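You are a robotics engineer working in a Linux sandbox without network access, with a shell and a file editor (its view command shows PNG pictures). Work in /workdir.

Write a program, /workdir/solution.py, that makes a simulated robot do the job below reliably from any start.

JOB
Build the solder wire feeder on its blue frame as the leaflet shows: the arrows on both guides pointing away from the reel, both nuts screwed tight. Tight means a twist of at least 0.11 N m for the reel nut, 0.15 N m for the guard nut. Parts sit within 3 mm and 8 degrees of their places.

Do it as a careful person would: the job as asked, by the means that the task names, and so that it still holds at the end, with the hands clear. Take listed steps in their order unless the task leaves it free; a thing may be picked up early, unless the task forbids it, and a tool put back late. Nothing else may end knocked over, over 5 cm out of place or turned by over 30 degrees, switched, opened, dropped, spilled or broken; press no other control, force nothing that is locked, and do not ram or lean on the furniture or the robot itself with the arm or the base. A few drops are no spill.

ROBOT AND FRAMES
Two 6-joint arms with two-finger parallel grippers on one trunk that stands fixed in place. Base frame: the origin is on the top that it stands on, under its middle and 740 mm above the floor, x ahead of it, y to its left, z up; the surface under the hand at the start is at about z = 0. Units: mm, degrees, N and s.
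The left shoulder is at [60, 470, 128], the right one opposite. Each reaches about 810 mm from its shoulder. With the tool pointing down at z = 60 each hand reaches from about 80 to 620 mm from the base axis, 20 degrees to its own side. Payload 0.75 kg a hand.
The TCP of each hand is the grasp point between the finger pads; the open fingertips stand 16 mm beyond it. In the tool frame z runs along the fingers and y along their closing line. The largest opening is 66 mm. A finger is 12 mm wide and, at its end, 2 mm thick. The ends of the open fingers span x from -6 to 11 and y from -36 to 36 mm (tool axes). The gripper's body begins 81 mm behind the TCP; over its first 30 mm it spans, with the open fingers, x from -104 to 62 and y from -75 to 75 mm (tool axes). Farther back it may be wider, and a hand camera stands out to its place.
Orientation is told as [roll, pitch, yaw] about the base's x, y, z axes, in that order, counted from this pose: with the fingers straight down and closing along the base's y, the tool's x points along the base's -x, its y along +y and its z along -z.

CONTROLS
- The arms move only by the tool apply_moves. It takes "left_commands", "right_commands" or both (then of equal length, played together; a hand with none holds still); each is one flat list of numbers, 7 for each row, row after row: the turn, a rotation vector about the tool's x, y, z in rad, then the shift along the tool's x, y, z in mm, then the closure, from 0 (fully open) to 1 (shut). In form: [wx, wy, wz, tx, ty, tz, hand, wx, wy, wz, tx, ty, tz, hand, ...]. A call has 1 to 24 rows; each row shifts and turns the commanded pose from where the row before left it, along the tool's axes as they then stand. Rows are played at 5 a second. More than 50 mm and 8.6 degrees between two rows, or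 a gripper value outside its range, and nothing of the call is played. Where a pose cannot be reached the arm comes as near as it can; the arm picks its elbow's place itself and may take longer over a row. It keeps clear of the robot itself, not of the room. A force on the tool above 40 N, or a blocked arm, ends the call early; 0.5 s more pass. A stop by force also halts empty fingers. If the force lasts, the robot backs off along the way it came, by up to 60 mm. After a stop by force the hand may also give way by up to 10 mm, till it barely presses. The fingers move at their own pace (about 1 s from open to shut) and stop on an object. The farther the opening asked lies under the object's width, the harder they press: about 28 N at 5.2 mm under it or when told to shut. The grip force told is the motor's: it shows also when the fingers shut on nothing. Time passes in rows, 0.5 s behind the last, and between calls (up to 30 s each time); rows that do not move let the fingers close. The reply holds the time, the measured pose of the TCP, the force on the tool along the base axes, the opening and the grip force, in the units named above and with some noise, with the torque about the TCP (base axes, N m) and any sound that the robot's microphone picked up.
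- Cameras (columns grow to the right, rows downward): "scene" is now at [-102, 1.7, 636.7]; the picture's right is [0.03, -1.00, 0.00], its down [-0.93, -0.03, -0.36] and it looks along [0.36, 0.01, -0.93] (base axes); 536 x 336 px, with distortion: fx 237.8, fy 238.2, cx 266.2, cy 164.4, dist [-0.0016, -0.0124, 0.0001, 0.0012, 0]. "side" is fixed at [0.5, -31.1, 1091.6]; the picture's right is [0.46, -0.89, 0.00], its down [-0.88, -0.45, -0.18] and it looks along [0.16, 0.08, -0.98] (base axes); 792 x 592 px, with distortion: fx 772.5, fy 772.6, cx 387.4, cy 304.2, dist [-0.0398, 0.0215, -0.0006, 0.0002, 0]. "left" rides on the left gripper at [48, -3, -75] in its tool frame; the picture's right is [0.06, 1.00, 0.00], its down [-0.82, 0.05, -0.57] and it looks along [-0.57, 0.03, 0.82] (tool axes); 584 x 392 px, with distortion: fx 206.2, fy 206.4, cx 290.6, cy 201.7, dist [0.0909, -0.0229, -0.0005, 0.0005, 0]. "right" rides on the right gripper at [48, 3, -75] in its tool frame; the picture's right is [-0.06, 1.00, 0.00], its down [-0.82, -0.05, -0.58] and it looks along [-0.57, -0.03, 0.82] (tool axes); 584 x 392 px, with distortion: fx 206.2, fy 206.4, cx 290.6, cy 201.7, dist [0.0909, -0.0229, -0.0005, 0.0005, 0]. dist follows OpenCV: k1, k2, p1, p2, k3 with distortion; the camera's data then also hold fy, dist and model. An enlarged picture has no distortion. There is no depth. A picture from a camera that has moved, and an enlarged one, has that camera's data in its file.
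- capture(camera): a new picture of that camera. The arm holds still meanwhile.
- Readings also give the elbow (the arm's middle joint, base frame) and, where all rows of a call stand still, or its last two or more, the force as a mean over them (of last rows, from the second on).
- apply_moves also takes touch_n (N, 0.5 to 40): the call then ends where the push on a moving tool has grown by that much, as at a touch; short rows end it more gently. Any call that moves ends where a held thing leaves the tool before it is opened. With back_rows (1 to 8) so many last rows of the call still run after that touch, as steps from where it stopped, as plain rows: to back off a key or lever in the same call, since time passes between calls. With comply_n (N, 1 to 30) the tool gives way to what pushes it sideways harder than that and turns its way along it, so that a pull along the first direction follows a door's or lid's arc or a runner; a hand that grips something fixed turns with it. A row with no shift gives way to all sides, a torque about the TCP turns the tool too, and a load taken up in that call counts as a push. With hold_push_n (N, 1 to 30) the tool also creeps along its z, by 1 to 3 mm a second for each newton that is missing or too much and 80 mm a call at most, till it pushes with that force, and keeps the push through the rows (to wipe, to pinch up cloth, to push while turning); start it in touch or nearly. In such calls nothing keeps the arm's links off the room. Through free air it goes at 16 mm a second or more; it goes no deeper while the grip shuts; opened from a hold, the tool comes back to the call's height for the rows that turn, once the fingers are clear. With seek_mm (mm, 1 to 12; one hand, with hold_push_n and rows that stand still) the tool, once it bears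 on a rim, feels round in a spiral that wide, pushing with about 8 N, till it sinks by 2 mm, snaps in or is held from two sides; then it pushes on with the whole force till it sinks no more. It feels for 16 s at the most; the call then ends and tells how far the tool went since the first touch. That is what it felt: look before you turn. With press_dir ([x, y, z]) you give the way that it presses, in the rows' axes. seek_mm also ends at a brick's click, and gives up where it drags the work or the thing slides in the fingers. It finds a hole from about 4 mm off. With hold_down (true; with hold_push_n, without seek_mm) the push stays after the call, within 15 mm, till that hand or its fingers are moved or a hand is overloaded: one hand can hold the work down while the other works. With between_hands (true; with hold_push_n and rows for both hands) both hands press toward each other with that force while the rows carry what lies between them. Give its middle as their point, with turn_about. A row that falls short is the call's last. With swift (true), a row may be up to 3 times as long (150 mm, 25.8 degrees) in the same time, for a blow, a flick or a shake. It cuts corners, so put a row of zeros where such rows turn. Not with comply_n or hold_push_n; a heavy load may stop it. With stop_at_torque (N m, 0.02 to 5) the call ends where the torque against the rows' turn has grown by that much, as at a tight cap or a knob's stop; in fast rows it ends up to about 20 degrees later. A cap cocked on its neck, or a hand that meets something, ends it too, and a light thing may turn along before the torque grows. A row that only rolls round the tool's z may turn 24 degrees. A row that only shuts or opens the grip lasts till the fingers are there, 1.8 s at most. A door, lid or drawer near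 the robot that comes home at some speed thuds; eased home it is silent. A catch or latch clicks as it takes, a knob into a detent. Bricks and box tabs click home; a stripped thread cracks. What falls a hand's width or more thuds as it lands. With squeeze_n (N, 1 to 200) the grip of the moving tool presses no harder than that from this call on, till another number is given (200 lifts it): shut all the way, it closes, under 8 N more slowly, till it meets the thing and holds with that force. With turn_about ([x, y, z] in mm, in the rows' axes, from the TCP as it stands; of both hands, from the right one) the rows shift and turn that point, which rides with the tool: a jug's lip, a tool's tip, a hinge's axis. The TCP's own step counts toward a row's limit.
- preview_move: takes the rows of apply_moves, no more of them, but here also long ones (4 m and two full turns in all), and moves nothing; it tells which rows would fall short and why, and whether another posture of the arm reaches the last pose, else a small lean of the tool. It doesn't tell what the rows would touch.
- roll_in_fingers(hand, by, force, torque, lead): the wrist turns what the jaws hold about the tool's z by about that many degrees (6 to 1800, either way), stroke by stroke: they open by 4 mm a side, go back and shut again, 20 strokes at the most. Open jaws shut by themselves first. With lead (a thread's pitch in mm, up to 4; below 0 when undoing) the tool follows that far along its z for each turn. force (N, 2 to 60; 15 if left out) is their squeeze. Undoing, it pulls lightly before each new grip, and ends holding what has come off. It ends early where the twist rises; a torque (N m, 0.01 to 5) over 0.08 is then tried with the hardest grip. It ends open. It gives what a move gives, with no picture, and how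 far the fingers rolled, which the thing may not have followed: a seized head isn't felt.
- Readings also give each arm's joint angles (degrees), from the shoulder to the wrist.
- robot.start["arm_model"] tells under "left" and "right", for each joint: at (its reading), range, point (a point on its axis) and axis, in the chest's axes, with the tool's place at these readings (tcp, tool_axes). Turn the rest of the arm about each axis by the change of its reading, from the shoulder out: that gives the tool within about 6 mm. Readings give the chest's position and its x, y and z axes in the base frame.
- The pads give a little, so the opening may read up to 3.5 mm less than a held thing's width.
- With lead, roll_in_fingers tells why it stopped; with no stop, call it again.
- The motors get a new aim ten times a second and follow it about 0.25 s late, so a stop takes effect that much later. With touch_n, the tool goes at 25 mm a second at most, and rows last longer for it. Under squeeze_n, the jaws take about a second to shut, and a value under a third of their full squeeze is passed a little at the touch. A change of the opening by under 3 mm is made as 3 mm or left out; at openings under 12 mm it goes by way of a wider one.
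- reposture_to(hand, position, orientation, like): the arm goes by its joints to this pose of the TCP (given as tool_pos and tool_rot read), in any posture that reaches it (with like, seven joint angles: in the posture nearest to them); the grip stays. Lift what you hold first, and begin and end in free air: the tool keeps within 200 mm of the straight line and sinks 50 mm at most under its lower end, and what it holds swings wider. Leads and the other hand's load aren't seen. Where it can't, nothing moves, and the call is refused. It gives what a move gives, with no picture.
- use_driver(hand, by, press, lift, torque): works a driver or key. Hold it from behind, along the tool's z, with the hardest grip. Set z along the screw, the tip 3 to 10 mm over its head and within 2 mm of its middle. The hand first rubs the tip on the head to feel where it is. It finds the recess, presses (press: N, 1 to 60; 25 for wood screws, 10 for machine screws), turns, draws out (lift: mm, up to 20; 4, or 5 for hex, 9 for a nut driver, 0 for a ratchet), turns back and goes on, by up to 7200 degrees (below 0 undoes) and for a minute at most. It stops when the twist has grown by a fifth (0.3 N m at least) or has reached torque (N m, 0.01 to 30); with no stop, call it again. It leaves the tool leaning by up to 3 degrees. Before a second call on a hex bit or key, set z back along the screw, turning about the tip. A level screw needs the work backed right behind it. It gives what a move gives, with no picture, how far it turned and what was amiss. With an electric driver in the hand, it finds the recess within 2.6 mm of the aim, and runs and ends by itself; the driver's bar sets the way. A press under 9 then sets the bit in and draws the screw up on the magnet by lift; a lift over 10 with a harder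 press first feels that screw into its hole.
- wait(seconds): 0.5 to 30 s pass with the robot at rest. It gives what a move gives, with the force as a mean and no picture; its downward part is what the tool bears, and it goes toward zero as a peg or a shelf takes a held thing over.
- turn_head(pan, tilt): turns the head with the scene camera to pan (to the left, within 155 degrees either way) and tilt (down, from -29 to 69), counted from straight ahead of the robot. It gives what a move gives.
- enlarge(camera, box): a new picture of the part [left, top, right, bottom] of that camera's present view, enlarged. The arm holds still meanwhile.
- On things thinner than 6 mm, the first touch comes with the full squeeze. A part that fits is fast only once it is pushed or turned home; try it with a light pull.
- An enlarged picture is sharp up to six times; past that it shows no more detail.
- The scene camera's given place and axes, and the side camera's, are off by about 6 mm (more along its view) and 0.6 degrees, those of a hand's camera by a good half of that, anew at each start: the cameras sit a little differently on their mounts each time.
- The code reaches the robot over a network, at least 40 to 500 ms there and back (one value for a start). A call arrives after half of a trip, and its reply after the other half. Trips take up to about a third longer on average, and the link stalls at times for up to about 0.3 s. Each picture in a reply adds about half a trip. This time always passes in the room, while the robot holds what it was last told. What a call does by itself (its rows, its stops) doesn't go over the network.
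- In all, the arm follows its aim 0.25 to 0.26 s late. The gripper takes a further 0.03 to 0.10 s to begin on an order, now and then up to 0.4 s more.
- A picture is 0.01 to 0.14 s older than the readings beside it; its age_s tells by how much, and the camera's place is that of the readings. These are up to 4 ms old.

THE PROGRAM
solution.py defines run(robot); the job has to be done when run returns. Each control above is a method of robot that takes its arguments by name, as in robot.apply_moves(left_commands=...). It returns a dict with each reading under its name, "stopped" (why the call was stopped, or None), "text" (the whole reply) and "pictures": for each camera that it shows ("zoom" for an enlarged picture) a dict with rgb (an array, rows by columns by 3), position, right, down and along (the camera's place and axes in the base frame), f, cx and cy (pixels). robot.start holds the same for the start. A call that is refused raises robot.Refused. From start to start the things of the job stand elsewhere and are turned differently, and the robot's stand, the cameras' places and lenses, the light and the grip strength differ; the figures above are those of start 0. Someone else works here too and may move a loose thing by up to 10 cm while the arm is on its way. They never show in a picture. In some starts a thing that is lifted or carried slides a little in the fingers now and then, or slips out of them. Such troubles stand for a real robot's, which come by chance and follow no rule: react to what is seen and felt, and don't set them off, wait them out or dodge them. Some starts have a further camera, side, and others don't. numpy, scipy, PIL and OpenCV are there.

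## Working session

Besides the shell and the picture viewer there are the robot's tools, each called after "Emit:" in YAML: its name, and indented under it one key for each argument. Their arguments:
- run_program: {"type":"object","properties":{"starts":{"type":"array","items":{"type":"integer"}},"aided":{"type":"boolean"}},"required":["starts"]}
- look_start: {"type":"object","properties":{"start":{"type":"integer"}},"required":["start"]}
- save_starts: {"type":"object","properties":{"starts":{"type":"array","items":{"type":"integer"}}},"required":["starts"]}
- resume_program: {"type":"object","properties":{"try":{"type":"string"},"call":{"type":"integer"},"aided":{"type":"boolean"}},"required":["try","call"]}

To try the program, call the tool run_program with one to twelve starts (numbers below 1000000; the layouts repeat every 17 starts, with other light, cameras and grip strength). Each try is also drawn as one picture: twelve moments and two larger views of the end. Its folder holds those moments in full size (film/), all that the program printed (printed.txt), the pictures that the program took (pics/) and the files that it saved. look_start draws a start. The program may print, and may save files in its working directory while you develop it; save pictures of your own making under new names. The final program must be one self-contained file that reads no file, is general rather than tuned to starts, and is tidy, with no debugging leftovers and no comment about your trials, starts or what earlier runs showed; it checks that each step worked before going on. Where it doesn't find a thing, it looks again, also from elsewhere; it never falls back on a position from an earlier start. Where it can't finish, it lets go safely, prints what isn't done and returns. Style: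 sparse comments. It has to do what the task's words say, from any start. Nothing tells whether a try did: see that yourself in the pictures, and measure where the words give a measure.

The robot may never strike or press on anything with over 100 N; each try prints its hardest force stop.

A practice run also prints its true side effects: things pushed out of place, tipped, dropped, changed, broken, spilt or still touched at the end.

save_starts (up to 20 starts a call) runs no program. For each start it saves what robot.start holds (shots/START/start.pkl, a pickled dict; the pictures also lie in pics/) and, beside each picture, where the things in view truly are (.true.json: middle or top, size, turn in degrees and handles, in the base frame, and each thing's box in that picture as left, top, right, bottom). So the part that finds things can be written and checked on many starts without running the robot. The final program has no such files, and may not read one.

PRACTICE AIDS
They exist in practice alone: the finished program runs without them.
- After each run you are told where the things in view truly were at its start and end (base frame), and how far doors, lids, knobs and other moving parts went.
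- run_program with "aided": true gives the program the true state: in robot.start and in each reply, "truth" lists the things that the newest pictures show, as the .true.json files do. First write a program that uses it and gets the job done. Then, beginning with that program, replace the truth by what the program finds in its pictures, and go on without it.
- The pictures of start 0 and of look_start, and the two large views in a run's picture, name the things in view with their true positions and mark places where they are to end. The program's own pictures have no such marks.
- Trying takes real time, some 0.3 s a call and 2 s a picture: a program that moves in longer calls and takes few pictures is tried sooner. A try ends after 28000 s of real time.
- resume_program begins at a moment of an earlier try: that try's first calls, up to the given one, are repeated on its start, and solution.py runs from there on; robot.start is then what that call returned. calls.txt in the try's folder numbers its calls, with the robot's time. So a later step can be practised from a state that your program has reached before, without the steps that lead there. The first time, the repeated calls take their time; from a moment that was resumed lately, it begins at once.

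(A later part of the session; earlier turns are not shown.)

```bash
cd /workdir; ls; wc -l src/*.py; cat src/h_job.py
```

```text
exp
pics
runs
shots
solution.py
src
src_bak1
src_bak2
src_bak3
start0
tools
   65 src/a_geom.py
   99 src/b_shape.py
  162 src/c_view.py
   93 src/d_models.py
   83 src/d_parts.py
  112 src/e_find.py
  252 src/f_arm.py
  258 src/g_room.py
  527 src/h_job.py
 1651 total


# ---------------------------------------------------------------- what the hands see

class Sight:
    """Fits things in the hands' pictures. frame is the frame's pose as last seen, tilt and all."""

    def __init__(self, room):
        self.room, self.frame = room, None

    def see_frame(self, arm, views, fresh=False, doubt=1.0):
        """Fits the frame; looks for it all over the first picture if it is not where it was."""
        view = views[0]
        hand = [view.fingers] + ([(arm.load.shape, view.tool @ arm.held, 0.8)] if arm.load else [])
        prior = self.room.frame if fresh else self.frame
        spread = np.array([6, 6, 2.5, 0.6, 0.6, 3] if fresh else [3, 3, 1, 0.3, 0.3, 2]) * doubt

        def fit(T):
            for reach in ((4 * doubt, 2), (2, 1, 0.5)):
                result = Fit(FRAME, views, T, spread, others=hand + self.room.mounted(T), reach=reach)
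                T = result.pose
            return result

        def best(fits):
            return max(fits, key=lambda f: f.score + f.weakest)

        found = fit(prior)
        if found.weakest < (0.48 if fresh else 0.38):
            found = best([found] + [fit(prior @ shift(*step)) for step in [*ring(0, 0, 0, 4.5, 6), *ring(0, 0, 0, 9, 8)]])
        if found.weakest < 0.33:
            finds = search(BASE, Tones(view, hidden_by(view, hand)), prior[:3, 3], 140, hand)
            found = best([found] + [fit(T) for _, T in finds[:6] if abs(yaw_of(inv(prior) @ T)) < 60])
        LOG(f"frame {found.score:.2f}/{found.weakest:.2f} moved {twist(inv(prior) @ found.pose).round(1)} sd {found.spread.round(2)}")  # dev
        SHOW("frame", views, [(FRAME, found.pose, hand + self.room.mounted(found.pose))], arm)  # dev
        if found.score < 0.33 or found.weakest < 0.25:
            raise Trouble("the frame is not in sight")
        self.frame, self.room.frame = found.pose, upright(found.pose, PLATE_Z)
        return found

    def see_load(self, arm):
        """Fits the held part, which may have slid or swung between the fingers; gives the picture if it is found."""
        view = arm.zoom(apply(arm.tool @ arm.held, arm.load.shape.points), 14)
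        kind, prior = arm.load, view.tool @ arm.held
        pivot = view.tool @ shift(2, 0, TIP - 3)

        def fit(T, slack):
            spread = [1.5 * slack, 0.6, 1.5 * slack, 0.8, 1.5 * slack, 1.5 if kind.period else 0.01]
            return Fit(kind.shape, [view], T, spread, pivot, [view.fingers], (2, 1, 0.4))

        steps = [(0, 0, 0)] + [(x, 0, z) for x in (-1.2, 1.2) for z in (-3, -1, 2) if not arm.sureness]
        found = best_of(fit(pivot @ shift(*step) @ inv(pivot) @ prior, 1) for step in steps)
        if found.score < max(0.9 * arm.sureness, 0.5):
            slips = [pivot @ shift(x, 0, z) @ turn(y=swing) @ inv(pivot) @ prior
                     for x in (-5, 0, 5) for z in (-3, 1, 5, 9) for swing in (-30, -15, 0, 15, 30)]
            other = fit(best_of(fit(T, 3) for T in slips).pose, 2)
            found = other if other.score > found.score + 0.03 else found
        LOG(f"held {found.score:.2f} moved {twist(inv(pivot) @ found.pose @ inv(prior) @ pivot).round(1)} sd {found.spread.round(2)} gap {arm.gap}")  # dev
        SHOW("held", [view], [(kind.shape, found.pose, [view.fingers])], arm, kind)  # dev
        if found.score < 0.33:
            return None
        arm.held, arm.sureness = inv(view.tool) @ found.pose, found.score
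        return view

    def inspect(self, arm, frame=True, fresh=False):
        """Looks at the held part and at the frame under it."""
        close = self.see_load(arm)
        if close is None:
            raise Trouble(f"the {arm.load.name} has turned in the fingers")
        if frame:
            self.see_frame(arm, [arm.look(), close], fresh)

    def see_fingers(self, arm):
        """Finds where the camera sits on the gripper, from the outline of the open fingers."""
        outline, view = finger_outline(arm.gap), arm.look()
        fit = best_of(Fit(outline, [view], view.tool, [5, 5, 5, 0.4, 0.4, 0.4], reach=(4, 2, 0.8, 0.4), start=view.tool @ shift(*step))
                      for step in itertools.product((-5, 0, 5), (-4, 4), (-5, 0, 5)))
        LOG(f"fingers {fit.score:.2f} {twist(inv(view.tool) @ fit.pose).round(2)} sd {fit.spread.round(2)}")  # dev
        if fit.score > 0.6:
            arm.mount = inv(fit.pose) @ view.pose
        return fit.score > 0.6

    def spot(self, arm, kind, expected, radius=130):
        """The pose of a thing in the hand's picture, near where it is expected; None if it is not there."""
        view = arm.look()
        covers = [view.fingers] + ([] if self.room.frame is None else self.room.mounted(self.room.frame))
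        finds = search(kind, Tones(view, hidden_by(view, covers)), expected[:3, 3], radius, covers)
        LOG("spot", [(round(q, 2), (T[:3, 3] - expected[:3, 3]).round()) for q, T in finds[:1]])  # dev
        SHOW("spot", [view], [(kind.shape, T, covers) for _, T in finds[:1]], arm, kind)  # dev
        if finds and finds[0][0] > 0.7:
            return kind.alike(upright(finds[0][1], finds[0][1][2, 3]), expected)
        return None

    def refine(self, arm, kind, part, doubt, others=()):
        view = arm.zoom(apply(part, kind.shape.points), 8 + 2 * doubt)
        starts = [part] + [part @ shift(*step) for step in ring(0, 0, 0, doubt, 6)]
        starts += [part @ turn(z=yaw) for yaw in (-20, 20) if kind.period == 60]
        fit = best_of(Fit(kind.shape, [view], part, kind.spread(doubt, 0.6 * doubt, 0.3, 5 * doubt), others=[view.fingers, *others],
                          reach=(2.5, 1.2, 0.5), start=T) for T in starts)
        LOG(f"refine {fit.score:.2f} moved {twist(inv(part) @ fit.pose).round(1)} z {fit.pose[2, 3]:.1f} sd {fit.spread.round(2)} arrow {kind.arrow(view, fit.pose):.2f}")  # dev
        SHOW("refine", [view], [(kind.shape, fit.pose, [view.fingers, *others])], arm, kind)  # dev
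        if fit.score < 0.35 or kind.arrow(view, fit.pose) < 0:
            raise Trouble(f"the {kind.name} is not where it was")
        return fit.pose

    def check(self, arm, kind):
        """The pose of a part that has been let go on its pins, relative to its seat; None if it is not there."""
        close = arm.zoom(apply(self.frame @ kind.seat, kind.shape.points), 14)
        self.room.seated.append(kind)
        try:
            self.see_frame(arm, [arm.look(), close])
        finally:
            self.room.seated.remove(kind)
        seat = self.frame @ kind.seat
        others = [close.fingers, *self.room.mounted(self.frame)]
        fits = [Fit(kind.shape, [close], seat @ shift(z=z), kind.spread(0.5, 2, 2, 3), others=others, reach=(2, 1, 0.5))
                for z in np.arange(0, kind.entry + 2, 3)]
        fit = max(fits, key=lambda f: f.score + 0.05 * (f is fits[0]))
        miss = inv(seat) @ fit.pose
        LOG(f"check {kind.name} {fit.score:.2f} {twist(miss).round(1)} sd {fit.spread.round(2)} arrow {kind.arrow(close, fit.pose):.2f}")  # dev
        SHOW("check", [close], [(kind.shape, fit.pose, others)], arm, kind)  # dev
        return miss if fit.score > 0.35 and kind.arrow(close, fit.pose) >= 0 else None


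# ---------------------------------------------------------------- the job

class Job:
    def __init__(self, robot):
        self.robot = robot
        self.arms = [Arm(robot, "left"), Arm(robot, "right")]
        self.room = Room(robot, self.arms)
        self.planner = Planner(self.room)
        self.sight = Sight(self.room)
        self.pinned = self.tight = False

    def travel(self, arm, goal):
        q = arm.joints_for(goal)
        if q is None:
            raise Trouble(f"the {arm.hand} arm can't reach")
        if not arm.follow(self.planner.route(arm, q)):
            raise Trouble(f"the {arm.hand} arm was stopped: {arm.stopped}")

    def park(self, but=None):
        for arm in self.arms:
            home = shift(arm.shoulder[0] + 170, arm.shoulder[1], 310) @ DOWN
            if arm is not but and norm(arm.miss(home)[:3]) > 40:
                self.travel(arm, home)
                before = arm.read  # dev
                arm.reposture(arm.aim[:3, 3])
                LOG(f"parked {arm.hand} jump {twist(inv(before) @ arm.read).round(1)} drift {arm.drift.round(1)} bias {arm.bias.round(1)}")  # dev

    def calibrate(self, arm):
        """Finds the joints' offsets and the camera's mount from several views of the frame."""
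        self.park(but=arm)
        sure = self.sight.see_fingers(arm)
        mount, first = arm.mount, self.room.frame
        known = any(other.calibrated for other in self.arms)
        doubts = np.r_[[2.0] * 6, [0.25 if sure else 4] * 3, [0.25] * 3, [2, 2, 0.3, 0.5] if known else [10, 10, 0.3, 2]]
        seen, x = [], np.zeros(16)

        def frame(x):
            return first @ untwist([*x[12:15], 0, 0, x[15]])

        def misfit(x):
            poses = [inv(frame(x)) @ arm.chain.forward(q + x[:6]) @ untwist(x[6:12]) @ mount @ T for q, T in seen]
            return np.concatenate([twist(T) / [0.4, 0.4, 0.6, 0.2, 0.2, 0.15] for T in poses] + [x / doubts])

        for distance, roll, aside in ((190, 0, (0, 0)), (130, 0, (30, 45)), (130, -45, (-45, 30)), (130, -110, (-20, -45)),
                                      (130, 0, (45, -35)), (125, 90, (0, 0))):
            self.travel(arm, self.planner.vantage(arm, self.room.frame[:3, 3], distance, roll, aside))
            arm.play([arm.aim])
            view = arm.look()
            try:
                fit = self.sight.see_frame(arm, [view], True, 1.3 if seen else 3)
            except Trouble:
                continue
            seen.append((view.joints, inv(view.pose) @ fit.pose))
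            x = least_squares(misfit, x, loss="soft_l1").x
            arm.offsets, arm.mount = x[:6], untwist(x[6:12]) @ mount
            self.room.frame = upright(frame(x), PLATE_Z)
        LOG("calibrated", arm.hand, len(seen), x.round(2), "rms", misfit(x)[:-16].reshape(-1, 6).std(0).round(1))  # dev
        if len(seen) < 3:
            raise Trouble(f"the {arm.hand} hand does not see the frame")
        if not known:
            self.room.correct_head(shift(*(self.room.frame - first)[:2, 3]))
        arm.calibrated = True

    def allowed(self, arm, tool):
        """Whether the robot itself lets the hand go there, and a little farther."""
        self.park(but=arm)
        out = tool[:2, 3] - arm.shoulder[:2]
        above = arm.joints_for(arm.raised(tool))
        down = arm.joints_for(shift(*-4 * out / norm(out), -3) @ tool, above + arm.offsets)
        return down is not None and arm.allows(self.planner.route(arm, above) + [down])

    def choose(self, kind):
        verdicts = {}
        for carry in self.planner.carries(kind):
            for T in (carry.pick @ carry.grasp.tool, carry.put @ carry.grasp.tool):
                key = (carry.arm.hand, T.round(1).tobytes())
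                if key not in verdicts:
                    verdicts[key] = self.allowed(carry.arm, T)
                if not verdicts[key]:
                    break
            else:
                LOG(f"plan {carry.arm.hand} g{[g is carry.grasp for g in kind.all_grasps].index(True)} cost {carry.cost:.1f} q6 {[round(carry.arm.joints_for(T @ carry.grasp.tool)[5]) for T in (carry.pick, carry.put)]}", '' if carry.final else f"to {carry.put[:2, 3].round()}")  # dev
                self.park(but=carry.arm)
                return carry
            if len(verdicts) > 60:
                break
        self.room.forget(kind)
        raise Trouble(f"no hand gets at the {kind.name}")

    def opening(self, kind, grasp, tool):
        """An opening that leaves as much room inside the fingers as outside them."""
        room = clearance(tool, grasp.width + 4, self.room.obstacles(kind))
        return min(grasp.width + 4 + np.clip(room - 2, 0, 12), OPEN)

    @staticmethod
    def centre(arm, tool, across, up, aloft=False):
        """Corrects the pose of the open fingers round a part."""
        for _ in range(4):
            miss = arm.miss(tool)
            LOG(f"  centre {_} {miss.round(1)} F {arm.force} z {arm.tool[2, 3]:.1f}")  # dev
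            if norm(miss[:2]) < across and abs(miss[2]) < up:
                break
            arm.move(tool, free=aloft or abs(miss[2]) < 3)

    @staticmethod
    def shut(arm, kind, grasp, part):
        held = inv(arm.tool) @ part
        arm.grip(0)
        LOG(f"gripped gap {arm.gap} of {grasp.width}, {arm.force}")  # dev
        if not -4 - 0.04 * grasp.width < arm.gap - grasp.width < 2:
            arm.grip(grasp.width + 12)
            raise Trouble(f"the fingers missed the {kind.name}")
        arm.load, arm.grasp, arm.sureness, arm.held_gap = kind, grasp, 0.0, arm.gap
        arm.held = shift(y=-apply(held, grasp.tool[:3, 3])[1]) @ held

    def take(self, kind, carry):
        """Finds a part from above, closes in on it and grips it."""
        arm, grasp = carry.arm, carry.grasp
        arm.closure = 0.0
        self.travel(arm, arm.raised(carry.pick @ grasp.tool))
        level = carry.pick[2, 3]
        part = self.sight.spot(arm, kind, carry.pick) if level < 10 else carry.pick
        if part is None:
            self.room.forget(kind)
            raise Trouble(f"the {kind.name} is not where it was")
        self.room.loose[kind] = upright(part, level)
        obstacles = self.room.obstacles(kind)
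        before, now = (self.planner.cost(arm, upright(T, level) @ grasp.tool, grasp.width, obstacles) for T in (carry.pick, part))
        if norm(part[:2, 3] - carry.pick[:2, 3]) > 35 or now > before + 6:
            raise Trouble(f"the {kind.name} lies otherwise than was thought")
        over = kind.height - grasp.tool[2, 3] + TIP
        arm.settle(arm.raised(shift(z=over + 35) @ part @ grasp.tool, 0), 4, 6)
        part = self.sight.refine(arm, kind, part, 4)
        arm.closure = 1 - self.opening(kind, grasp, part @ grasp.tool) / OPEN
        arm.settle(shift(z=over + 7) @ part @ grasp.tool, 1.5, 3)
        closer = self.sight.refine(arm, kind, part, 1.5)
        if norm(closer[:2, 3] - part[:2, 3]) > 3:
            raise Trouble(f"the {kind.name} is being moved")
        arm.settle(shift(z=4) @ closer @ grasp.tool, 2, 2.5)
        self.centre(arm, closer @ grasp.tool, 1.0 if kind.torque else 1.5, 1.5)
        if arm.force[2] > 12:
            arm.move(shift(z=1.5) @ arm.tool, free=False)
        self.shut(arm, kind, grasp, closer)

    def lift(self, arm):
        """Lifts a part a little, out from under the frame's plate if need be, and checks how it hangs."""
        kind, gripped = arm.load, arm.held
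        X = apply(inv(self.room.frame) @ arm.tool @ gripped, kind.shape.skin)
        if X[:, 2].max() < -5:
            steps = sorted((step for r in range(0, 25, 3) for step in ring(0, 0, 0, r, 4)), key=norm)
            out = next((step for step in steps if FRAME.distance((X + step) * [1, 1, 0]) > 3), np.zeros(3))
            if out.any():
                arm.move(shift(*self.room.frame[:3, :3] @ out + [0, 0, 2]) @ arm.tool, 6, free=False)
        arm.settle(shift(z=20) @ arm.tool, 5, 8)
        self.sight.inspect(arm, frame=False)
        if apply(arm.held @ inv(gripped), [0, 0, TIP])[2] > TIP + 4.5:
            raise Trouble(f"the {kind.name} has slid in the fingers")

    def release(self, arm):
        kind, grasp, arm.load = arm.load, arm.grasp, None
        arm.relax()
        arm.grip(self.opening(kind, grasp, arm.tool))
        LOG(f"released z {arm.tool[2, 3]:.1f} F {arm.force}")  # dev
        arm.move(arm.raised(shift(z=kind.height - grasp.tool[2, 3] + TIP + 14) @ arm.tool, 0), 15, free=False)

    def put_down(self, arm, place):
        kind = arm.load
        if norm((arm.tool @ arm.held - place)[:2, 3]) > 15:
            self.travel(arm, arm.raised(place @ inv(arm.held)))
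        arm.settle(shift(z=30) @ place @ inv(arm.held), 5, 6)
        if self.sight.see_load(arm):
            arm.settle(shift(z=8) @ place @ inv(arm.held), 3, 3)
        arm.sink(place @ inv(arm.held), press=2.5)
        LOG("put down", twist(inv(place) @ arm.tool @ arm.held).round(1), arm.force)  # dev
        self.room.loose[kind] = upright(arm.tool @ arm.held, 0)
        self.release(arm)

    def let_go(self):
        """Frees the hands: a part stays on its pins if it is on them, and else goes back on the bench."""
        for arm in self.arms:
            if arm.load is None:
                continue
            kind, part = arm.load, arm.tool @ arm.held
            if self.on_pins(kind, inv(self.room.frame @ kind.seat) @ part):
                self.pinned = True
                self.release(arm)
            elif norm((part - upright(self.room.loose[kind], 0))[:3, 3]) < 35 and self.room.loose[kind][2, 3] < 10:
                self.put_down(arm, upright(part, 0))
            else:
                mover = (arm, Grasp(inv(arm.held), arm.grasp.width, 0.0))
                holds = [hold for _, (holds,) in self.planner.places(kind, [mover], self.room.obstacles(kind), [arm]) for hold in holds]
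                self.put_down(arm, min(holds, key=lambda hold: hold[0])[1] if holds else upright(self.room.loose[kind], 0))

    @staticmethod
    def on_pins(kind, miss):
        return norm(miss[:2, 3]) < 4 and miss[2, 3] < kind.entry - 2.5

    def seat(self, arm, seat):
        """Brings the held part over its pins and down on them."""
        kind, sight = arm.load, self.sight

        def goal(height):
            return sight.frame @ shift(z=height) @ seat @ inv(arm.held)

        def miss():
            return twist(inv(sight.frame @ seat) @ arm.tool @ arm.held)

        sight.frame = self.room.frame
        self.travel(arm, arm.raised(goal(kind.entry + 22)))
        planned = self.planner.cost(arm, goal(0), arm.grasp.width, self.room.obstacles(kind), kind.entry + 12)
        sight.inspect(arm, fresh=True)
        if self.planner.cost(arm, goal(0), arm.grasp.width, self.room.obstacles(kind), kind.entry + 12) > max(planned, 25) + 25:
            raise Trouble(f"the {kind.name} needs another grip")
        if arm.miss(goal(kind.entry + 22))[2] < -10:
            arm.settle(arm.raised(goal(kind.entry + 22), 0), 4, 5)
            sight.inspect(arm, fresh=True)
        for attempt in range(6):
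            arm.settle(goal(kind.entry + 8), 2, 2.5)
            sight.inspect(arm)
            arm.settle(goal(kind.entry + 3), 0.7, 2.5, 7)
            arm.sink(goal(kind.entry - 4), 5.5, 2)
            LOG(f"in {miss().round(1)} F {arm.force}")  # dev
            sight.inspect(arm, frame=False)
            if miss()[2] < kind.entry - 2.5 and norm(miss()[:2]) < 2.5:
                for step in (6,) if kind.torque else (6, 10):
                    arm.sink(goal(0), step, step - 3)
                    LOG(f"down {miss().round(1)} F {arm.force}")  # dev
                    if miss()[2] < 1:
                        break
                sight.inspect(arm)
                LOG("seat", miss().round(1))  # dev
                deep = kind.entry - 2.5 if kind.torque else kind.entry - 4.5 if attempt else 4
                if miss()[2] < deep and norm(miss()[:2]) < 2.5:
                    return
            arm.move(goal(kind.entry + 5), 10, free=False)
        raise Trouble(f"the {kind.name} does not go on")

    def sweep(self, arm, kind):
        """The clear range of the wrist's roll round the present one, growing as a nut is tightened."""
        obstacles = self.room.obstacles(kind)
        for least in (2, -3, -8):
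            ends = []
            for way in (-10, 10):
                joints = [np.r_[arm.q[:5], -arm.side * roll] for roll in np.arange(arm.rolled + way, 16 * way, way)]
                clear = [clearance(arm.chain.forward(q + arm.offsets), arm.gap + 12, obstacles) > least for q in joints]
                count = (clear + [False]).index(False)
                while count and not arm.allows(joints[:count]):
                    count = max(count - 2, 0)
                ends.append(arm.rolled + count * way)
            LOG("sweep", np.round(ends), round(arm.rolled))  # dev
            if ends[1] - ends[0] > 75:
                return ends
        raise Trouble(f"there is no room to turn the {kind.name}")

    def regrip(self, arm, kind, roll):
        """Lets go of a nut, turns the wrist back to that roll and grips the nut again, well centred."""
        grasp, nut, arm.load = arm.grasp, arm.tool @ arm.held, None
        arm.relax()
        arm.grip(grasp.width + 12)
        self.centre(arm, nut @ inv(arm.held), 2.5, 3, True)
        arm.roll(roll - arm.rolled)
        nut = self.sight.refine(arm, kind, kind.alike(nut, arm.tool @ DOWN), 1.5)
        LOG("nut", twist(inv(self.sight.frame @ kind.seat) @ nut).round(1))  # dev
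        dragged = shift(*(nut - self.sight.frame @ kind.seat)[:2, 3])
        if norm(dragged[:2, 3]) > 2:
            self.sight.frame, self.room.frame = dragged @ self.sight.frame, dragged @ self.room.frame
        self.centre(arm, nut @ grasp.tool, 1.0, 2, True)
        self.shut(arm, kind, grasp, nut)

    def screw(self, arm, kind):
        """Runs a nut down its stud in strokes of the wrist; then turns on slowly, till the twist is well over its measure."""
        start, end = self.sweep(arm, kind)
        margins, snug, turned = [0.07, 0.07, 0.05, 0.03, 0.02], False, 0.0
        while turned < 4000 and margins:
            arm.move(shift(z=-3) @ arm.tool, free=False)
            first = arm.rolled
            LOG(f"  pressed {arm.tool[:3, 3].round(1)} F {arm.force} bias {arm.bias.round(2)}")  # dev
            if snug:
                arm.roll(47.9, 2, stop_at_torque=kind.torque + margins[0])
                LOG(f"tighten {margins[0]} {first:.0f} {arm.rolled:.0f} Tz {arm.torque} F {arm.force} gap {arm.gap}")  # dev
                if "torque" in (arm.stopped or ""):
                    arm.roll(24, 3)
                    LOG(f"extra {arm.rolled:.0f} Tz {arm.torque} F {arm.force} gap {arm.gap}")  # dev
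                    return
                snug = False
            else:
                snug = not arm.roll(end - first, 13, stop_at_torque=0.1)
                LOG(f"stroke {first:.0f} {arm.rolled:.0f} {arm.tool[:3, 3].round(1)} Tz {arm.torque} F {arm.force} gap {arm.gap}")  # dev
                margins = margins[1:] if snug and arm.rolled - first < 30 else margins
            turned += max(arm.rolled - first, 80)
            self.regrip(arm, kind, start)
        raise Trouble(f"the {kind.name} does not get tight")

    def hunt(self, kind, level=0.0):
        """Looks for a thing with the hands' cameras, all over the bench."""
        last = next((T[:2, 3] for other, T in self.room.absent[::-1] if other is kind), np.array([250.0, 0]))
        spots = np.array([last, *itertools.product((110, 330), (-330, -110, 110, 330))], float)
        for spot in spots[np.argsort(norm(spots - last))]:
            arm = min(self.arms, key=lambda arm: abs(norm(arm.shoulder[:2] - spot) - 330))
            arm.closure = 0.0
            self.park(but=arm)
            self.travel(arm, self.planner.vantage(arm, [*spot, 0], 210, 0))
            T = self.sight.spot(arm, kind, shift(*spot, level), 190)
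            if T is not None and self.room.on_bench(T[:2, 3]):
                return upright(T, level)
        raise Trouble(f"the {kind.name} is nowhere in sight")

    def examine(self, kind):
        """Looks at a part's seat, also from elsewhere if need be; gives its pose relative to the seat, or None."""
        seat = (self.room.frame @ kind.seat)[:3, 3]
        arm = min(self.arms, key=lambda arm: norm(arm.tool[:3, 3] - seat))
        found = None
        for roll in (None, 60, -60):
            if roll is not None or norm(arm.tool[:3, 3] - seat) > 140:
                arm.closure = 0.0
                self.park(but=arm)
                self.travel(arm, self.planner.vantage(arm, seat, 110, roll or 0))
            miss = self.sight.check(arm, kind)
            if miss is not None and miss[2, 3] < 3:
                return miss
            found = found if miss is None else miss
        return found

    def locate(self, kind):
        """Notes where a part is; gives its pose relative to its seat if it is on the frame."""
        miss = self.examine(kind) if self.pinned else None
        if miss is None:
            self.pinned = False
            self.park()
            self.room.survey()
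            miss = None if kind in self.room.loose else self.examine(kind)
        if miss is not None:
            self.room.loose[kind] = self.room.frame @ kind.seat @ miss
        elif kind not in self.room.loose:
            self.room.loose[kind] = self.hunt(kind)
        return miss

    def advance(self, kind):
        """Does the next thing that a part needs; True once it is seen to be fitted."""
        miss = self.locate(kind)
        if miss is not None and miss[2, 3] < 3 and (self.tight or not kind.torque):
            return True
        carry = self.choose(kind)
        arm = carry.arm
        self.take(kind, carry)
        if not (kind.torque and miss is not None and self.on_pins(kind, miss)):
            self.pinned = False
            self.lift(arm)
            if not carry.final:
                self.put_down(arm, carry.put)
                return False
            self.seat(arm, inv(self.room.frame) @ carry.put)
        self.pinned, self.tight = True, False
        if kind.torque:
            self.screw(arm, kind)
            self.tight = True
        self.release(arm)
        return False

    def fit_part(self, kind):
        self.pinned = self.tight = False
        troubles = 0  # dev
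        for _ in range(12):
            if troubles >= 4: break  # dev
            try:
                self.let_go()
                if self.advance(kind):
                    del self.room.loose[kind]
                    self.room.seated.append(kind)
                    return
            except (Trouble, self.robot.Refused) as trouble:
                print(f"Trying again: {trouble}")
                LOG("TROUBLE", trouble)  # dev
                troubles += 1  # dev
        raise Trouble(f"the {kind.name} could not be fitted")

    def build(self):
        for arm in self.arms:
            arm.reposture(arm.read[:3, 3] + [-20, 30 * arm.side, 25])
        self.park()
        self.room.survey()
        if self.room.frame is None:
            self.room.frame = self.hunt(BASE, PLATE_Z)
        for arm in sorted(self.arms, key=lambda arm: norm(arm.shoulder - self.room.frame[:3, 3])):
            self.calibrate(arm)
        for kind in PARTS:
            LOG("=====", kind.name)  # dev
            self.fit_part(kind)

    def finish(self):
        self.let_go()
        self.park()


def run(robot):
    robot = TAP(robot)  # dev
    job = Job(robot)
    for step in (job.build, job.finish):
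        try:
            step()
        except (Trouble, robot.Refused) as trouble:
            print(f"Stopped: {trouble}")
    left = [kind.name for kind in PARTS if kind not in job.room.seated]
    print("Not done: " + ", ".join(left) if left else "The feeder is built.")
```

```bash
cd /workdir; cat src/a_geom.py src/b_shape.py src/c_view.py src/d_models.py
```

```text
"""Builds the solder wire feeder with two arms, guided by the head and hand cameras."""
import collections
import functools
import itertools

import cv2
import numpy as np
from scipy.optimize import least_squares
from scipy.spatial import ConvexHull
from scipy.spatial.transform import Rotation


# ---------------------------------------------------------------- poses (4 x 4, mm and degrees)

def pose(p=(0, 0, 0), rot=None):
    T = np.eye(4)
    T[:3, 3] = p
    if rot is not None:
        T[:3, :3] = rot
    return T


def turn(x=0, y=0, z=0):
    return pose(rot=Rotation.from_euler("xyz", [x, y, z], degrees=True).as_matrix())


def shift(x=0, y=0, z=0):
    return pose((x, y, z))


def apply(T, X):
    return np.asarray(X, float) @ T[:3, :3].T + T[:3, 3]


def twist(T):
    return np.r_[T[:3, 3], np.degrees(Rotation.from_matrix(T[:3, :3]).as_rotvec())]


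def untwist(d):
    return pose(d[:3], Rotation.from_rotvec(np.radians(d[3:])).as_matrix())


def yaw_of(T):
    return np.degrees(np.arctan2(T[1, 0] - T[0, 1], T[0, 0] + T[1, 1]))


def tilt_of(T):
    return np.degrees(np.arccos(np.clip(T[2, 2], -1, 1)))


def upright(T, z):
    return shift(*T[:2, 3], z) @ turn(z=yaw_of(T))


def wrap(a, period=360):
    return (a + period / 2) % period - period / 2


def norm(v):
    return np.linalg.norm(v, axis=-1)


inv = np.linalg.inv
DOWN = pose(rot=np.diag([-1.0, 1.0, -1.0]))


# ---------------------------------------------------------------- shapes made of convex solids

def ring(x, y, z, r, n=24, phase=0):
    a = np.radians(phase + np.arange(n) * 360 / n)
    return np.c_[x + r * np.cos(a), y + r * np.sin(a), np.full(n, float(z))]


def lathe(x, y, profile, n=24, phase=0):
    return np.vstack([ring(x, y, z, r, n, phase) for r, z in profile])


def rect(x0, x1, y0, y1, z, corner=0.0):
    if not corner:
        return np.array([[x0, y0, z], [x1, y0, z], [x1, y1, z], [x0, y1, z]], float)
    centres = [(x1 - corner, y1 - corner), (x0 + corner, y1 - corner), (x0 + corner, y0 + corner), (x1 - corner, y0 + corner)]
    return np.vstack([ring(x, y, z, corner, 8, 90 * k)[:3] for k, (x, y) in enumerate(centres)])


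def block(x0, x1, y0, y1, z0, z1, bevel=0.0, corner=0.0):
    if not bevel:
        return np.vstack([rect(x0, x1, y0, y1, z, corner) for z in (z0, z1)])
    inner = [rect(x0 + bevel, x1 - bevel, y0 + bevel, y1 - bevel, z, corner / 2) for z in (z0, z1)]
    return np.vstack(inner + [rect(x0, x1, y0, y1, z, corner) for z in (z0 + bevel, z1 - bevel)])


def rod(x0, x1, y, z, r0, r1):
    return lathe(-z, y, [(r0, x0), (r1, x1)], 12)[:, [2, 1, 0]] * [1, 1, -1]


class Shape:
    """Solids give outlines and hide things; marks are closed lines on them, bores lie just under a top.

    Each comes with a weight that tells how well its edges show in a picture.
    """

    def __init__(self, solids, marks=(), bores=()):
        self.first_bore = sum(len(v) for v, _ in [*solids, *marks])
        marks = [*marks, *bores]
        groups = [v for v, _ in solids] + [v for v, _ in marks]
        ends = np.cumsum([len(v) for v in groups])
        index = [np.arange(e - len(v), e) for e, v in zip(ends, groups)]
        self.points = np.vstack(groups)
        self.solids = [(i, w) for i, (_, w) in zip(index, solids)]
        self.marks = [(i, w) for i, (_, w) in zip(index[len(solids):], marks)]
        self.planes = [np.unique(ConvexHull(v).equations.round(4), axis=0) for v, _ in solids]
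        self.balls = [(v.mean(0), norm(v - v.mean(0)).max()) for v, _ in solids]

    def solid(self, k):
        return self.points[self.solids[k][0]]

    def skin(self):
        """Points along the edges between each solid's corners, some 6 mm apart."""
        points = []
        for k in range(len(self.solids)):
            corners = self.solid(k)
            pairs = corners[ConvexHull(corners).simplices[:, [0, 1, 1, 2, 2, 0]].reshape(-1, 2)]
            points += [np.linspace(a, b, int(norm(a - b) / 6) + 2) for a, b in pairs]
        points = np.vstack(points)
        return points[np.unique(np.round(points / 4), axis=0, return_index=True)[1]]

    def distance(self, X):
        """How near the nearest of the points X comes, at least."""
        return min((X @ planes[:, :3].T + planes[:, 3]).max(1).min() for planes in self.planes) if len(X) else np.inf

    def hides(self, eye, X, margin=-0.05, skip=None):
        """Which of the points X are out of sight from eye (both in the shape's own frame)."""
        hidden = np.zeros(len(X), bool)
        ray = X - eye
        unit = ray / norm(ray)[:, None]
        for k, (planes, (centre, radius)) in enumerate(zip(self.planes, self.balls)):
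            near = ~hidden & (norm(np.cross(unit, centre - eye)) < radius + 2 * abs(margin))
            if skip is not None:
                near &= skip != k
            if not near.any():
                continue
            height = planes[:, :3] @ eye + planes[:, 3] - margin
            rate = ray[near] @ planes[:, :3].T
            t = -height / np.where(np.abs(rate) < 1e-9, 1e-9, rate)
            enter = np.where(rate < 0, t, 0).max(1)
            leave = np.where(rate >= 0, t, 1).min(1)
            hidden[np.flatnonzero(near)[enter < leave]] = True
        return hidden

    def edges(self, view, T):
        """Vertex pairs of the outlines and marks, with their weights and solids (-1 for marks)."""
        cam = apply(inv(view.pose) @ T, self.points)
        out = []
        for k, (index, weight) in enumerate(self.solids):
            if weight and cam[index, 2].min() > 3:
                flat = (cam[index, :2] / cam[index, 2:]).astype(np.float32)
                loop = index[cv2.convexHull(flat, returnPoints=False).ravel()]
                out.append(np.c_[loop, np.roll(loop, -1), np.tile([weight, k], (len(loop), 1))])
        for index, weight in self.marks:
            if cam[index, 2].min() > 3:
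                out.append(np.c_[index, np.roll(index, -1), np.tile([weight, -1], (len(index), 1))])
        return np.vstack(out) if out else np.zeros((0, 4))


# ---------------------------------------------------------------- pictures and edge fitting

class View:
    """A picture with its lens, and its camera's pose as the robot reads it."""

    def __init__(self, picture):
        self.rgb = np.asarray(picture["rgb"], np.float32)
        self.smooth = cv2.GaussianBlur(self.rgb, (0, 0), 0.7)
        axes = np.array([picture["right"], picture["down"], picture["along"]], float).T
        self.pose = pose(picture["position"], Rotation.from_matrix(axes).as_matrix())
        self.f = np.array([picture["f"], picture.get("fy", picture["f"])], float)
        self.centre = np.array([picture["cx"], picture["cy"]], float)
        self.dist = np.array(picture.get("dist", np.zeros(5)), float)
        self.size = np.array(self.rgb.shape[1::-1])

    def pixels(self, X):
        cam = apply(inv(self.pose), X)
        x, y = np.moveaxis(np.clip(cam[..., :2] / np.maximum(cam[..., 2:], 1e-3), -1.75, 1.75), -1, 0)
        k1, k2, p1, p2, k3 = self.dist
        r2 = x * x + y * y
        held = np.minimum(r2, 3.0)
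        gain = 1 + held * (k1 + held * (k2 + held * k3))
        bent = [x * gain + 2 * p1 * x * y + p2 * (r2 + 2 * x * x), y * gain + p1 * (r2 + 2 * y * y) + 2 * p2 * x * y]
        return np.stack(bent, -1) * self.f + self.centre

    def rays(self, uv):
        lens = np.array([[self.f[0], 0, self.centre[0]], [0, self.f[1], self.centre[1]], [0, 0, 1]])
        flat = cv2.undistortPoints(np.array(uv, float).reshape(-1, 1, 2), lens, self.dist).reshape(-1, 2)
        return np.c_[flat, np.ones(len(flat))] @ self.pose[:3, :3].T

    def on_plane(self, uv, z, T=np.eye(4)):
        """Where pixels meet the plane at height z of the frame T, in that frame."""
        eye, rays = apply(inv(T), self.pose[:3, 3]), self.rays(uv) @ T[:3, :3]
        return eye + rays * ((z - eye[2]) / np.minimum(rays[:, 2], -1e-3))[:, None]

    def inside(self, uv, margin=0):
        return np.all((uv >= margin) & (uv <= self.size - 1 - margin), axis=-1)

    def sample(self, image, uv):
        uv = uv.astype(np.float32)
        return cv2.remap(image, uv[..., 0], uv[..., 1], cv2.INTER_LINEAR, borderMode=cv2.BORDER_REPLICATE)


class Trace:
    """Points on a shape's visible edges in one view, and the picture's edges across each of them."""

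    def __init__(self, shape, T, view, others=(), spacing=4.0):
        self.view = view
        edges = shape.edges(view, T)
        i, j = edges[:, 0].astype(int), edges[:, 1].astype(int)
        world = apply(T, shape.points)
        depth = apply(inv(view.pose), world)[:, 2]
        span = norm(world[i] - world[j]) * view.f[0] / np.minimum(depth[i], depth[j]).clip(40)
        span = np.where(span < 30, norm(view.pixels(world[i]) - view.pixels(world[j])), span)
        total = np.r_[0, np.cumsum(span)]
        at = np.arange(spacing / 2, total[-1], spacing)
        e = np.searchsorted(total, at, side="right") - 1
        t = (at - total[e]) / span[e]
        X = world[i[e]] * (1 - t[:, None]) + world[j[e]] * t[:, None]
        keep = view.inside(view.pixels(X), 3)
        eye = view.pose[:3, 3]
        raised = apply(inv(T), X) + np.outer(i[e] >= shape.first_bore, [0, 0, 1.5])
        keep[keep] = ~shape.hides(apply(inv(T), eye), raised[keep], skip=edges[e[keep], 3])
        for other, To, margin in others:
            keep[keep] = ~other.hides(apply(inv(To), eye), apply(inv(To), X[keep]), margin)
        e, X = e[keep], X[keep]
        self.i, self.j, self.t = i[e], j[e], t[keep]
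        self.weight, self.solid = edges[e, 2], edges[e, 3].astype(int)
        self.local = apply(inv(T), X)
        self.uv = view.pixels(X)
        way = world[self.j] - world[self.i]
        along = view.pixels(X + 0.1 * way / norm(way)[:, None]) - self.uv
        self.along = along / norm(along)[:, None].clip(1e-9)
        self.normal = self.along[:, ::-1] * [1, -1]
        self.px_per_mm = view.f[0] / norm(X - eye)

    def search(self, reach, key=None):
        """Offsets and strengths of the edges within reach pixels; key is the thing's colour map."""
        steps = np.arange(-int(reach) - 3, int(reach) + 4, dtype=float)
        line = self.uv[:, None] + self.normal[:, None] * steps[:, None]
        strips = [self.view.sample(self.view.smooth, line + self.along[:, None] * d) for d in (-1.5, 0, 1.5)]
        colour = np.mean(strips, axis=0)
        slope = norm(colour[:, 2:] - colour[:, :-2])
        left, mid, right = slope[:, :-2], slope[:, 1:-1], slope[:, 2:]
        peak = (mid >= left) & (mid > right) & self.view.inside(line[:, 2:-2], 1)
        self.offsets = steps[2:-2] + 0.5 * (left - right) / np.minimum(left - 2 * mid + right, -1e-6) * peak
        contrast = mid / (12 + 0.12 * colour[:, 2:-2].max(-1))
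        self.strength = peak * contrast ** 2 / (1 + contrast ** 2)
        if key is not None:
            inner = self.view.sample(key, line)
            drop = (inner[:, :-4] - inner[:, 4:]).clip(0, 1)
            self.strength *= np.where(self.solid[:, None] >= 0, 0.3 + 0.7 * np.sqrt(drop), 1)

    def match(self, T, sigma):
        """Distance of each point to its likeliest edge (px) and how well that edge fits, from 0 to 1."""
        moved = ((self.view.pixels(apply(T, self.local)) - self.uv) * self.normal).sum(1)
        gap = self.offsets - moved[:, None]
        merit = self.strength * np.exp(-0.5 * (gap / np.reshape(sigma, (-1, 1))) ** 2)
        best = merit.argmax(1)
        rows = np.arange(len(best))
        return gap[rows, best], merit[rows, best]

    def jacobian(self, T, axes):
        """Pixels across the edge for each mm and degree that the thing moves along and about axes."""
        X = apply(T, self.local)
        here = self.view.pixels(X)
        grad = np.stack([((self.view.pixels(X + 0.01 * a) - here) * self.normal).sum(1) * 100 for a in axes[:3, :3].T], 1)
        return np.c_[grad, np.radians(np.cross(apply(inv(axes), X), grad))]


class Fit:
    """Moves a shape from the pose prior until its edges lie on those of the pictures.

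    spread is the prior's uncertainty (3 x mm, 3 x degrees) along and about axes. score tells how well the
    edges fit, from 0 to 1, and weakest the same for those that fix its x or its y.
    """

    def __init__(self, shape, views, prior, spread, axes=None, others=(), reach=(3, 1.2, 0.5), key=None, start=None):
        axes = prior if axes is None else axes
        stiffness = np.diag(1 / np.square(np.asarray(spread, float)))
        T = prior if start is None else start
        self.pose, self.score, self.weakest, self.count, self.spread = T, 0.0, 0.0, 0, np.asarray(spread, float)
        for mm in reach:
            traces = [t for t in (Trace(shape, T, v, others) for v in views) if len(t.uv) > 3]
            if not traces:
                return
            for t in traces:
                t.reach = float(np.clip(mm * np.median(t.px_per_mm), 2.0, 40))
                t.search(t.reach * 1.5, key(t.view) if key else None)
            for narrow in (0.8, 0.6, 0.45, 0.35, 0.35):
                H = stiffness.copy()
                g = -stiffness @ twist(inv(axes) @ T @ inv(prior) @ axes)
                for t in traces:
                    gap, merit = t.match(T, max(t.reach * narrow, 0.8))
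                    J = t.jacobian(T, axes)
                    w = 0.25 * merit * t.weight / (0.3 ** 2 + (0.12 * t.px_per_mm) ** 2 + (0.1 * t.reach) ** 2)
                    H += J.T @ (J * w[:, None])
                    g += J.T @ (w * gap)
                T = axes @ untwist(np.linalg.solve(H, g)) @ inv(axes) @ T
        merit = np.concatenate([t.match(T, np.hypot(0.7, 0.2 * t.px_per_mm))[1] for t in traces])
        weight = np.concatenate([t.weight for t in traces])
        self.pose, self.traces, self.count = T, traces, len(weight)
        self.score = float(merit @ weight / weight.sum())
        telling = np.vstack([t.jacobian(T, T)[:, :2] / t.px_per_mm[:, None] for t in traces]) ** 2 * weight[:, None]
        self.weakest = float((merit @ telling / (telling.sum(0) + 5)).min())
        self.spread = np.sqrt(np.diag(inv(H)))



def best_of(fits):
    return max(fits, key=lambda fit: fit.score)


def hidden_by(view, others):
    """Which pixels of a picture the given shapes cover."""
    width, height = view.size
    uv = np.stack(np.meshgrid(np.arange(1.5, width, 4), np.arange(1.5, height, 4)), -1)
    eye = view.pose[:3, 3]
    X = eye + 600 * view.rays(uv)
    hidden = np.any([shape.hides(apply(inv(T), eye), apply(inv(T), X), margin) for shape, T, margin in others], axis=0)
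    return cv2.resize(hidden.reshape(uv.shape[:2]).astype(np.uint8), (int(width), int(height)), interpolation=cv2.INTER_NEAREST)


# ---------------------------------------------------------------- the frame and its parts

PLATE_Z = 31.7


def pin(x, y, z0, z1, r, chamfer, rise):
    return lathe(x, y, [(r, z0), (r, z1 - rise), (r - chamfer, z1)])


def puck(r, z0, z1, bevel):
    return lathe(0, 0, [(r - bevel, z0), (r, z0 + bevel), (r, z1 - bevel), (r - bevel, z1)], 32)


def frame_shape():
    solids = [block(-102, 102, -58, 58, -5, 0, 1.5), pin(34, -11.4, 0, 10, 11, 0.7, 0.7),
              pin(34, -45, 0, 30, 7, 0.7, 0.7), pin(64, -45, 0, 30, 7, 0.7, 0.7), pin(-66, 22, 0, 45.7, 5, 0.8, 1.2),
              lathe(34, -11.4, [(4.62, 10), (4.62, 23), (3.04, 25.5)], 6)]
    marks = [(ring(34, -11.4, 25.5, 3.04, 6), 0.5)]
    pins = [(x, y, 0, 11, 2.5, 0.95, 1.4) for x, y in ((76, -7), (76, 10), (-8, -7), (-8, 11))]
    pins += [(74, 38, 0, 16, 3, 1.15, 1.7), (-4, 38, 0, 19, 4, 1.15, 1.7), (64, -45, 30, 43, 3, 1.15, 1.7),
             (34, -45, 30, 56, 3, 1, 1), (-66, 22, 45.7, 59.3, 4, 1, 1)]
    for x, y, z0, z1, r, chamfer, rise in pins:
        solids.append(pin(x, y, z0, z1, r, chamfer, rise))
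        marks += [(ring(x, y, z1, r - chamfer), 0.5), (ring(x, y, z1 - rise, r + 0.02), 0.4)]
    for x, y in itertools.product((-92, 92), (-48, 48)):
        marks += [(ring(x, y, 0.7, 3.1), 1), (ring(x, y, 1.1, 1.4), 0.5)]
    return Shape([(s, 1) for s in solids], marks)


def guide_shape(*fittings):
    arrow = np.array([[-4, -5, 28.02], [5, 0, 28.02], [-4, 5, 28.02]])
    return Shape([(block(-8, 8, -15, 15, 0, 28, 0.8, 2.6), 1), *fittings],
                 [(arrow, 2), (rect(-8, 8, -15, 15, 27.2, 2.6), 0.5)])


def nut_shape(r, z0, z1, collar, bore):
    return Shape([(puck(r, z0, z1, 0.1), 1), (lathe(0, 0, [(collar, 0), (collar, z0)]), 1)],
                 [(ring(0, 0, z1, r - 0.1, 32), 0.5)], [(ring(0, 0, z1 - 0.45, bore), 1)])


FRAME = frame_shape()
LEVER = Shape([(block(-52, 52, -9, 9, 0, 11.3, 1, 2), 1), (block(-14, 6, -31.5, -8, 0, 10, 1, 2), 1),
               (pin(-4, -23.2, 10, 26, 3.45, 1.1, 1.8), 1), (apply(turn(z=90), rod(9, 17, -17, 6, 2.5, 2.5)), 0.3)],
              [(ring(-4, -23.2, 26, 2.35), 0.5), (rect(-52, 52, -9, 9, 10.3, 2), 0.5)],
              [(ring(-42, 0, 10.1, 4.25), 2), (ring(36, 0, 10.1, 3.4), 2)])
PINCH_ROLLER = Shape([(puck(13, 0, 16, 1), 1)],
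                     [(ring(0, 0, 16, 7.5), 1), (ring(0, 0, 16, 4.75), 0.5), (ring(0, 0, 15, 13, 32), 0.3)],
                     [(ring(0, 0, 15, 3.75), 1)])
DRIVE_ROLLER = Shape([(puck(12.55, 0, 16, 0.08), 0.4)],
                     [(ring(0, 0, 16, 6.25, 6), 1), (ring(0, 0, 16, 12.47, 32), 0.7),
                      (ring(0, 0, 8.75, 12.85, 32), 1), (ring(0, 0, 7.25, 13.05, 32), 1)],
                     [(ring(0, 0, 14.8, 4.87, 6), 1)])
INLET = guide_shape((rod(8, 18, 0, 18, 1.8, 0.9), 0.3), (rod(-10, -8, 0, 18, 4.8, 4.8), 0.5))
OUTLET = guide_shape((rod(-17.5, -8, 0, 18, 0.7, 1.2), 0.3), (rod(8, 14, 0, 18, 5, 5), 0.5),
                     (rod(14, 24, 0, 18, 2.5, 2.5), 0.5))
GUARD = Shape([(block(-38, 38, -9, 9, 0, 14, 0.9, 2), 1), (block(-38, 38, 9, 76, 0, 3), 1)],
              [(ring(-4, 0, 14, 4.25), 0.5), (ring(26, 0, 14, 4.25), 0.5), (rect(-38, 38, -9, 9, 13.1, 2), 0.5)],
              [(ring(-4, 0, 13, 3.35), 2), (ring(26, 0, 13, 3.35), 2)])
CORK = Shape([(puck(21, 0, 11, 1.3), 0.7)], [(ring(0, 0, 9.7, 21, 32), 1), (ring(0, 0, 1.3, 21, 32), 1)],
             [(ring(0, 0, 9.5, 5.3), 1)])
REEL = Shape([(puck(27, 32.6, 36, 0.65), 1), (puck(27, 0, 3.4, 0.65), 1), (lathe(0, 0, [(23.7, 3.4), (23.7, 32.6)], 32), 1)],
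             [(ring(0, 0, 36, 6.6), 0.5)], [(ring(0, 0, 34.7, 5.3), 1)])
GUARD_NUT = nut_shape(12.6, 7, 19, 7.1, 3.35)
REEL_NUT = nut_shape(16.7, 6, 20, 10, 4.45)


# ---------------------------------------------------------------- the gripper, in its tool frame

TIP = 16.0


def finger_pair(points, gap):
    return [(np.asarray(points, float) + [0, gap / 2, 0]) * [1, side, 1] for side in (-1, 1)]


@functools.lru_cache(None)
def fingers(gap):
    sections = [rect(-2.5, 8.5, 0, 2, TIP), rect(-27, 26, 3, 24, -45), rect(-22, 22, 3, 24, -72)]
    return Shape([(f, 0) for f in finger_pair(np.vstack(sections), gap)])


def finger_outline(gap):
    lines = [[(11.63, 11.29, -4), (8.38, 1.41, 15.02)], [(6.5, 0.26, 16.97), (-0.58, 0.05, 16.2)],
             [(-3.03, 0.27, 13.52), (-15.33, 3.74, -20)]]
    return Shape([], [(f, 1) for line in lines for f in finger_pair(line, gap)])


WRIST = Shape([(block(-36, 36, -78, 78, -115, -75), 0), (block(-106, 0, -28, 28, -150, -81), 0),
               (block(0, 70, -18, 18, -105, -62), 0), (block(-50, 50, -50, 50, -250, -110), 0)])
MAST = Shape([(lathe(0, 0, [(52, 0), (52, 40), (35, 90)], 12), 0), (np.vstack([ring(0, 0, 60, 22, 8), ring(-100, 0, 620, 22, 8)]), 0)])
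LEAFLET = Shape([(np.vstack([rect(0, 10, -215, 215, 0), rect(140, 200, -215, 215, 270)]), 0)])
```

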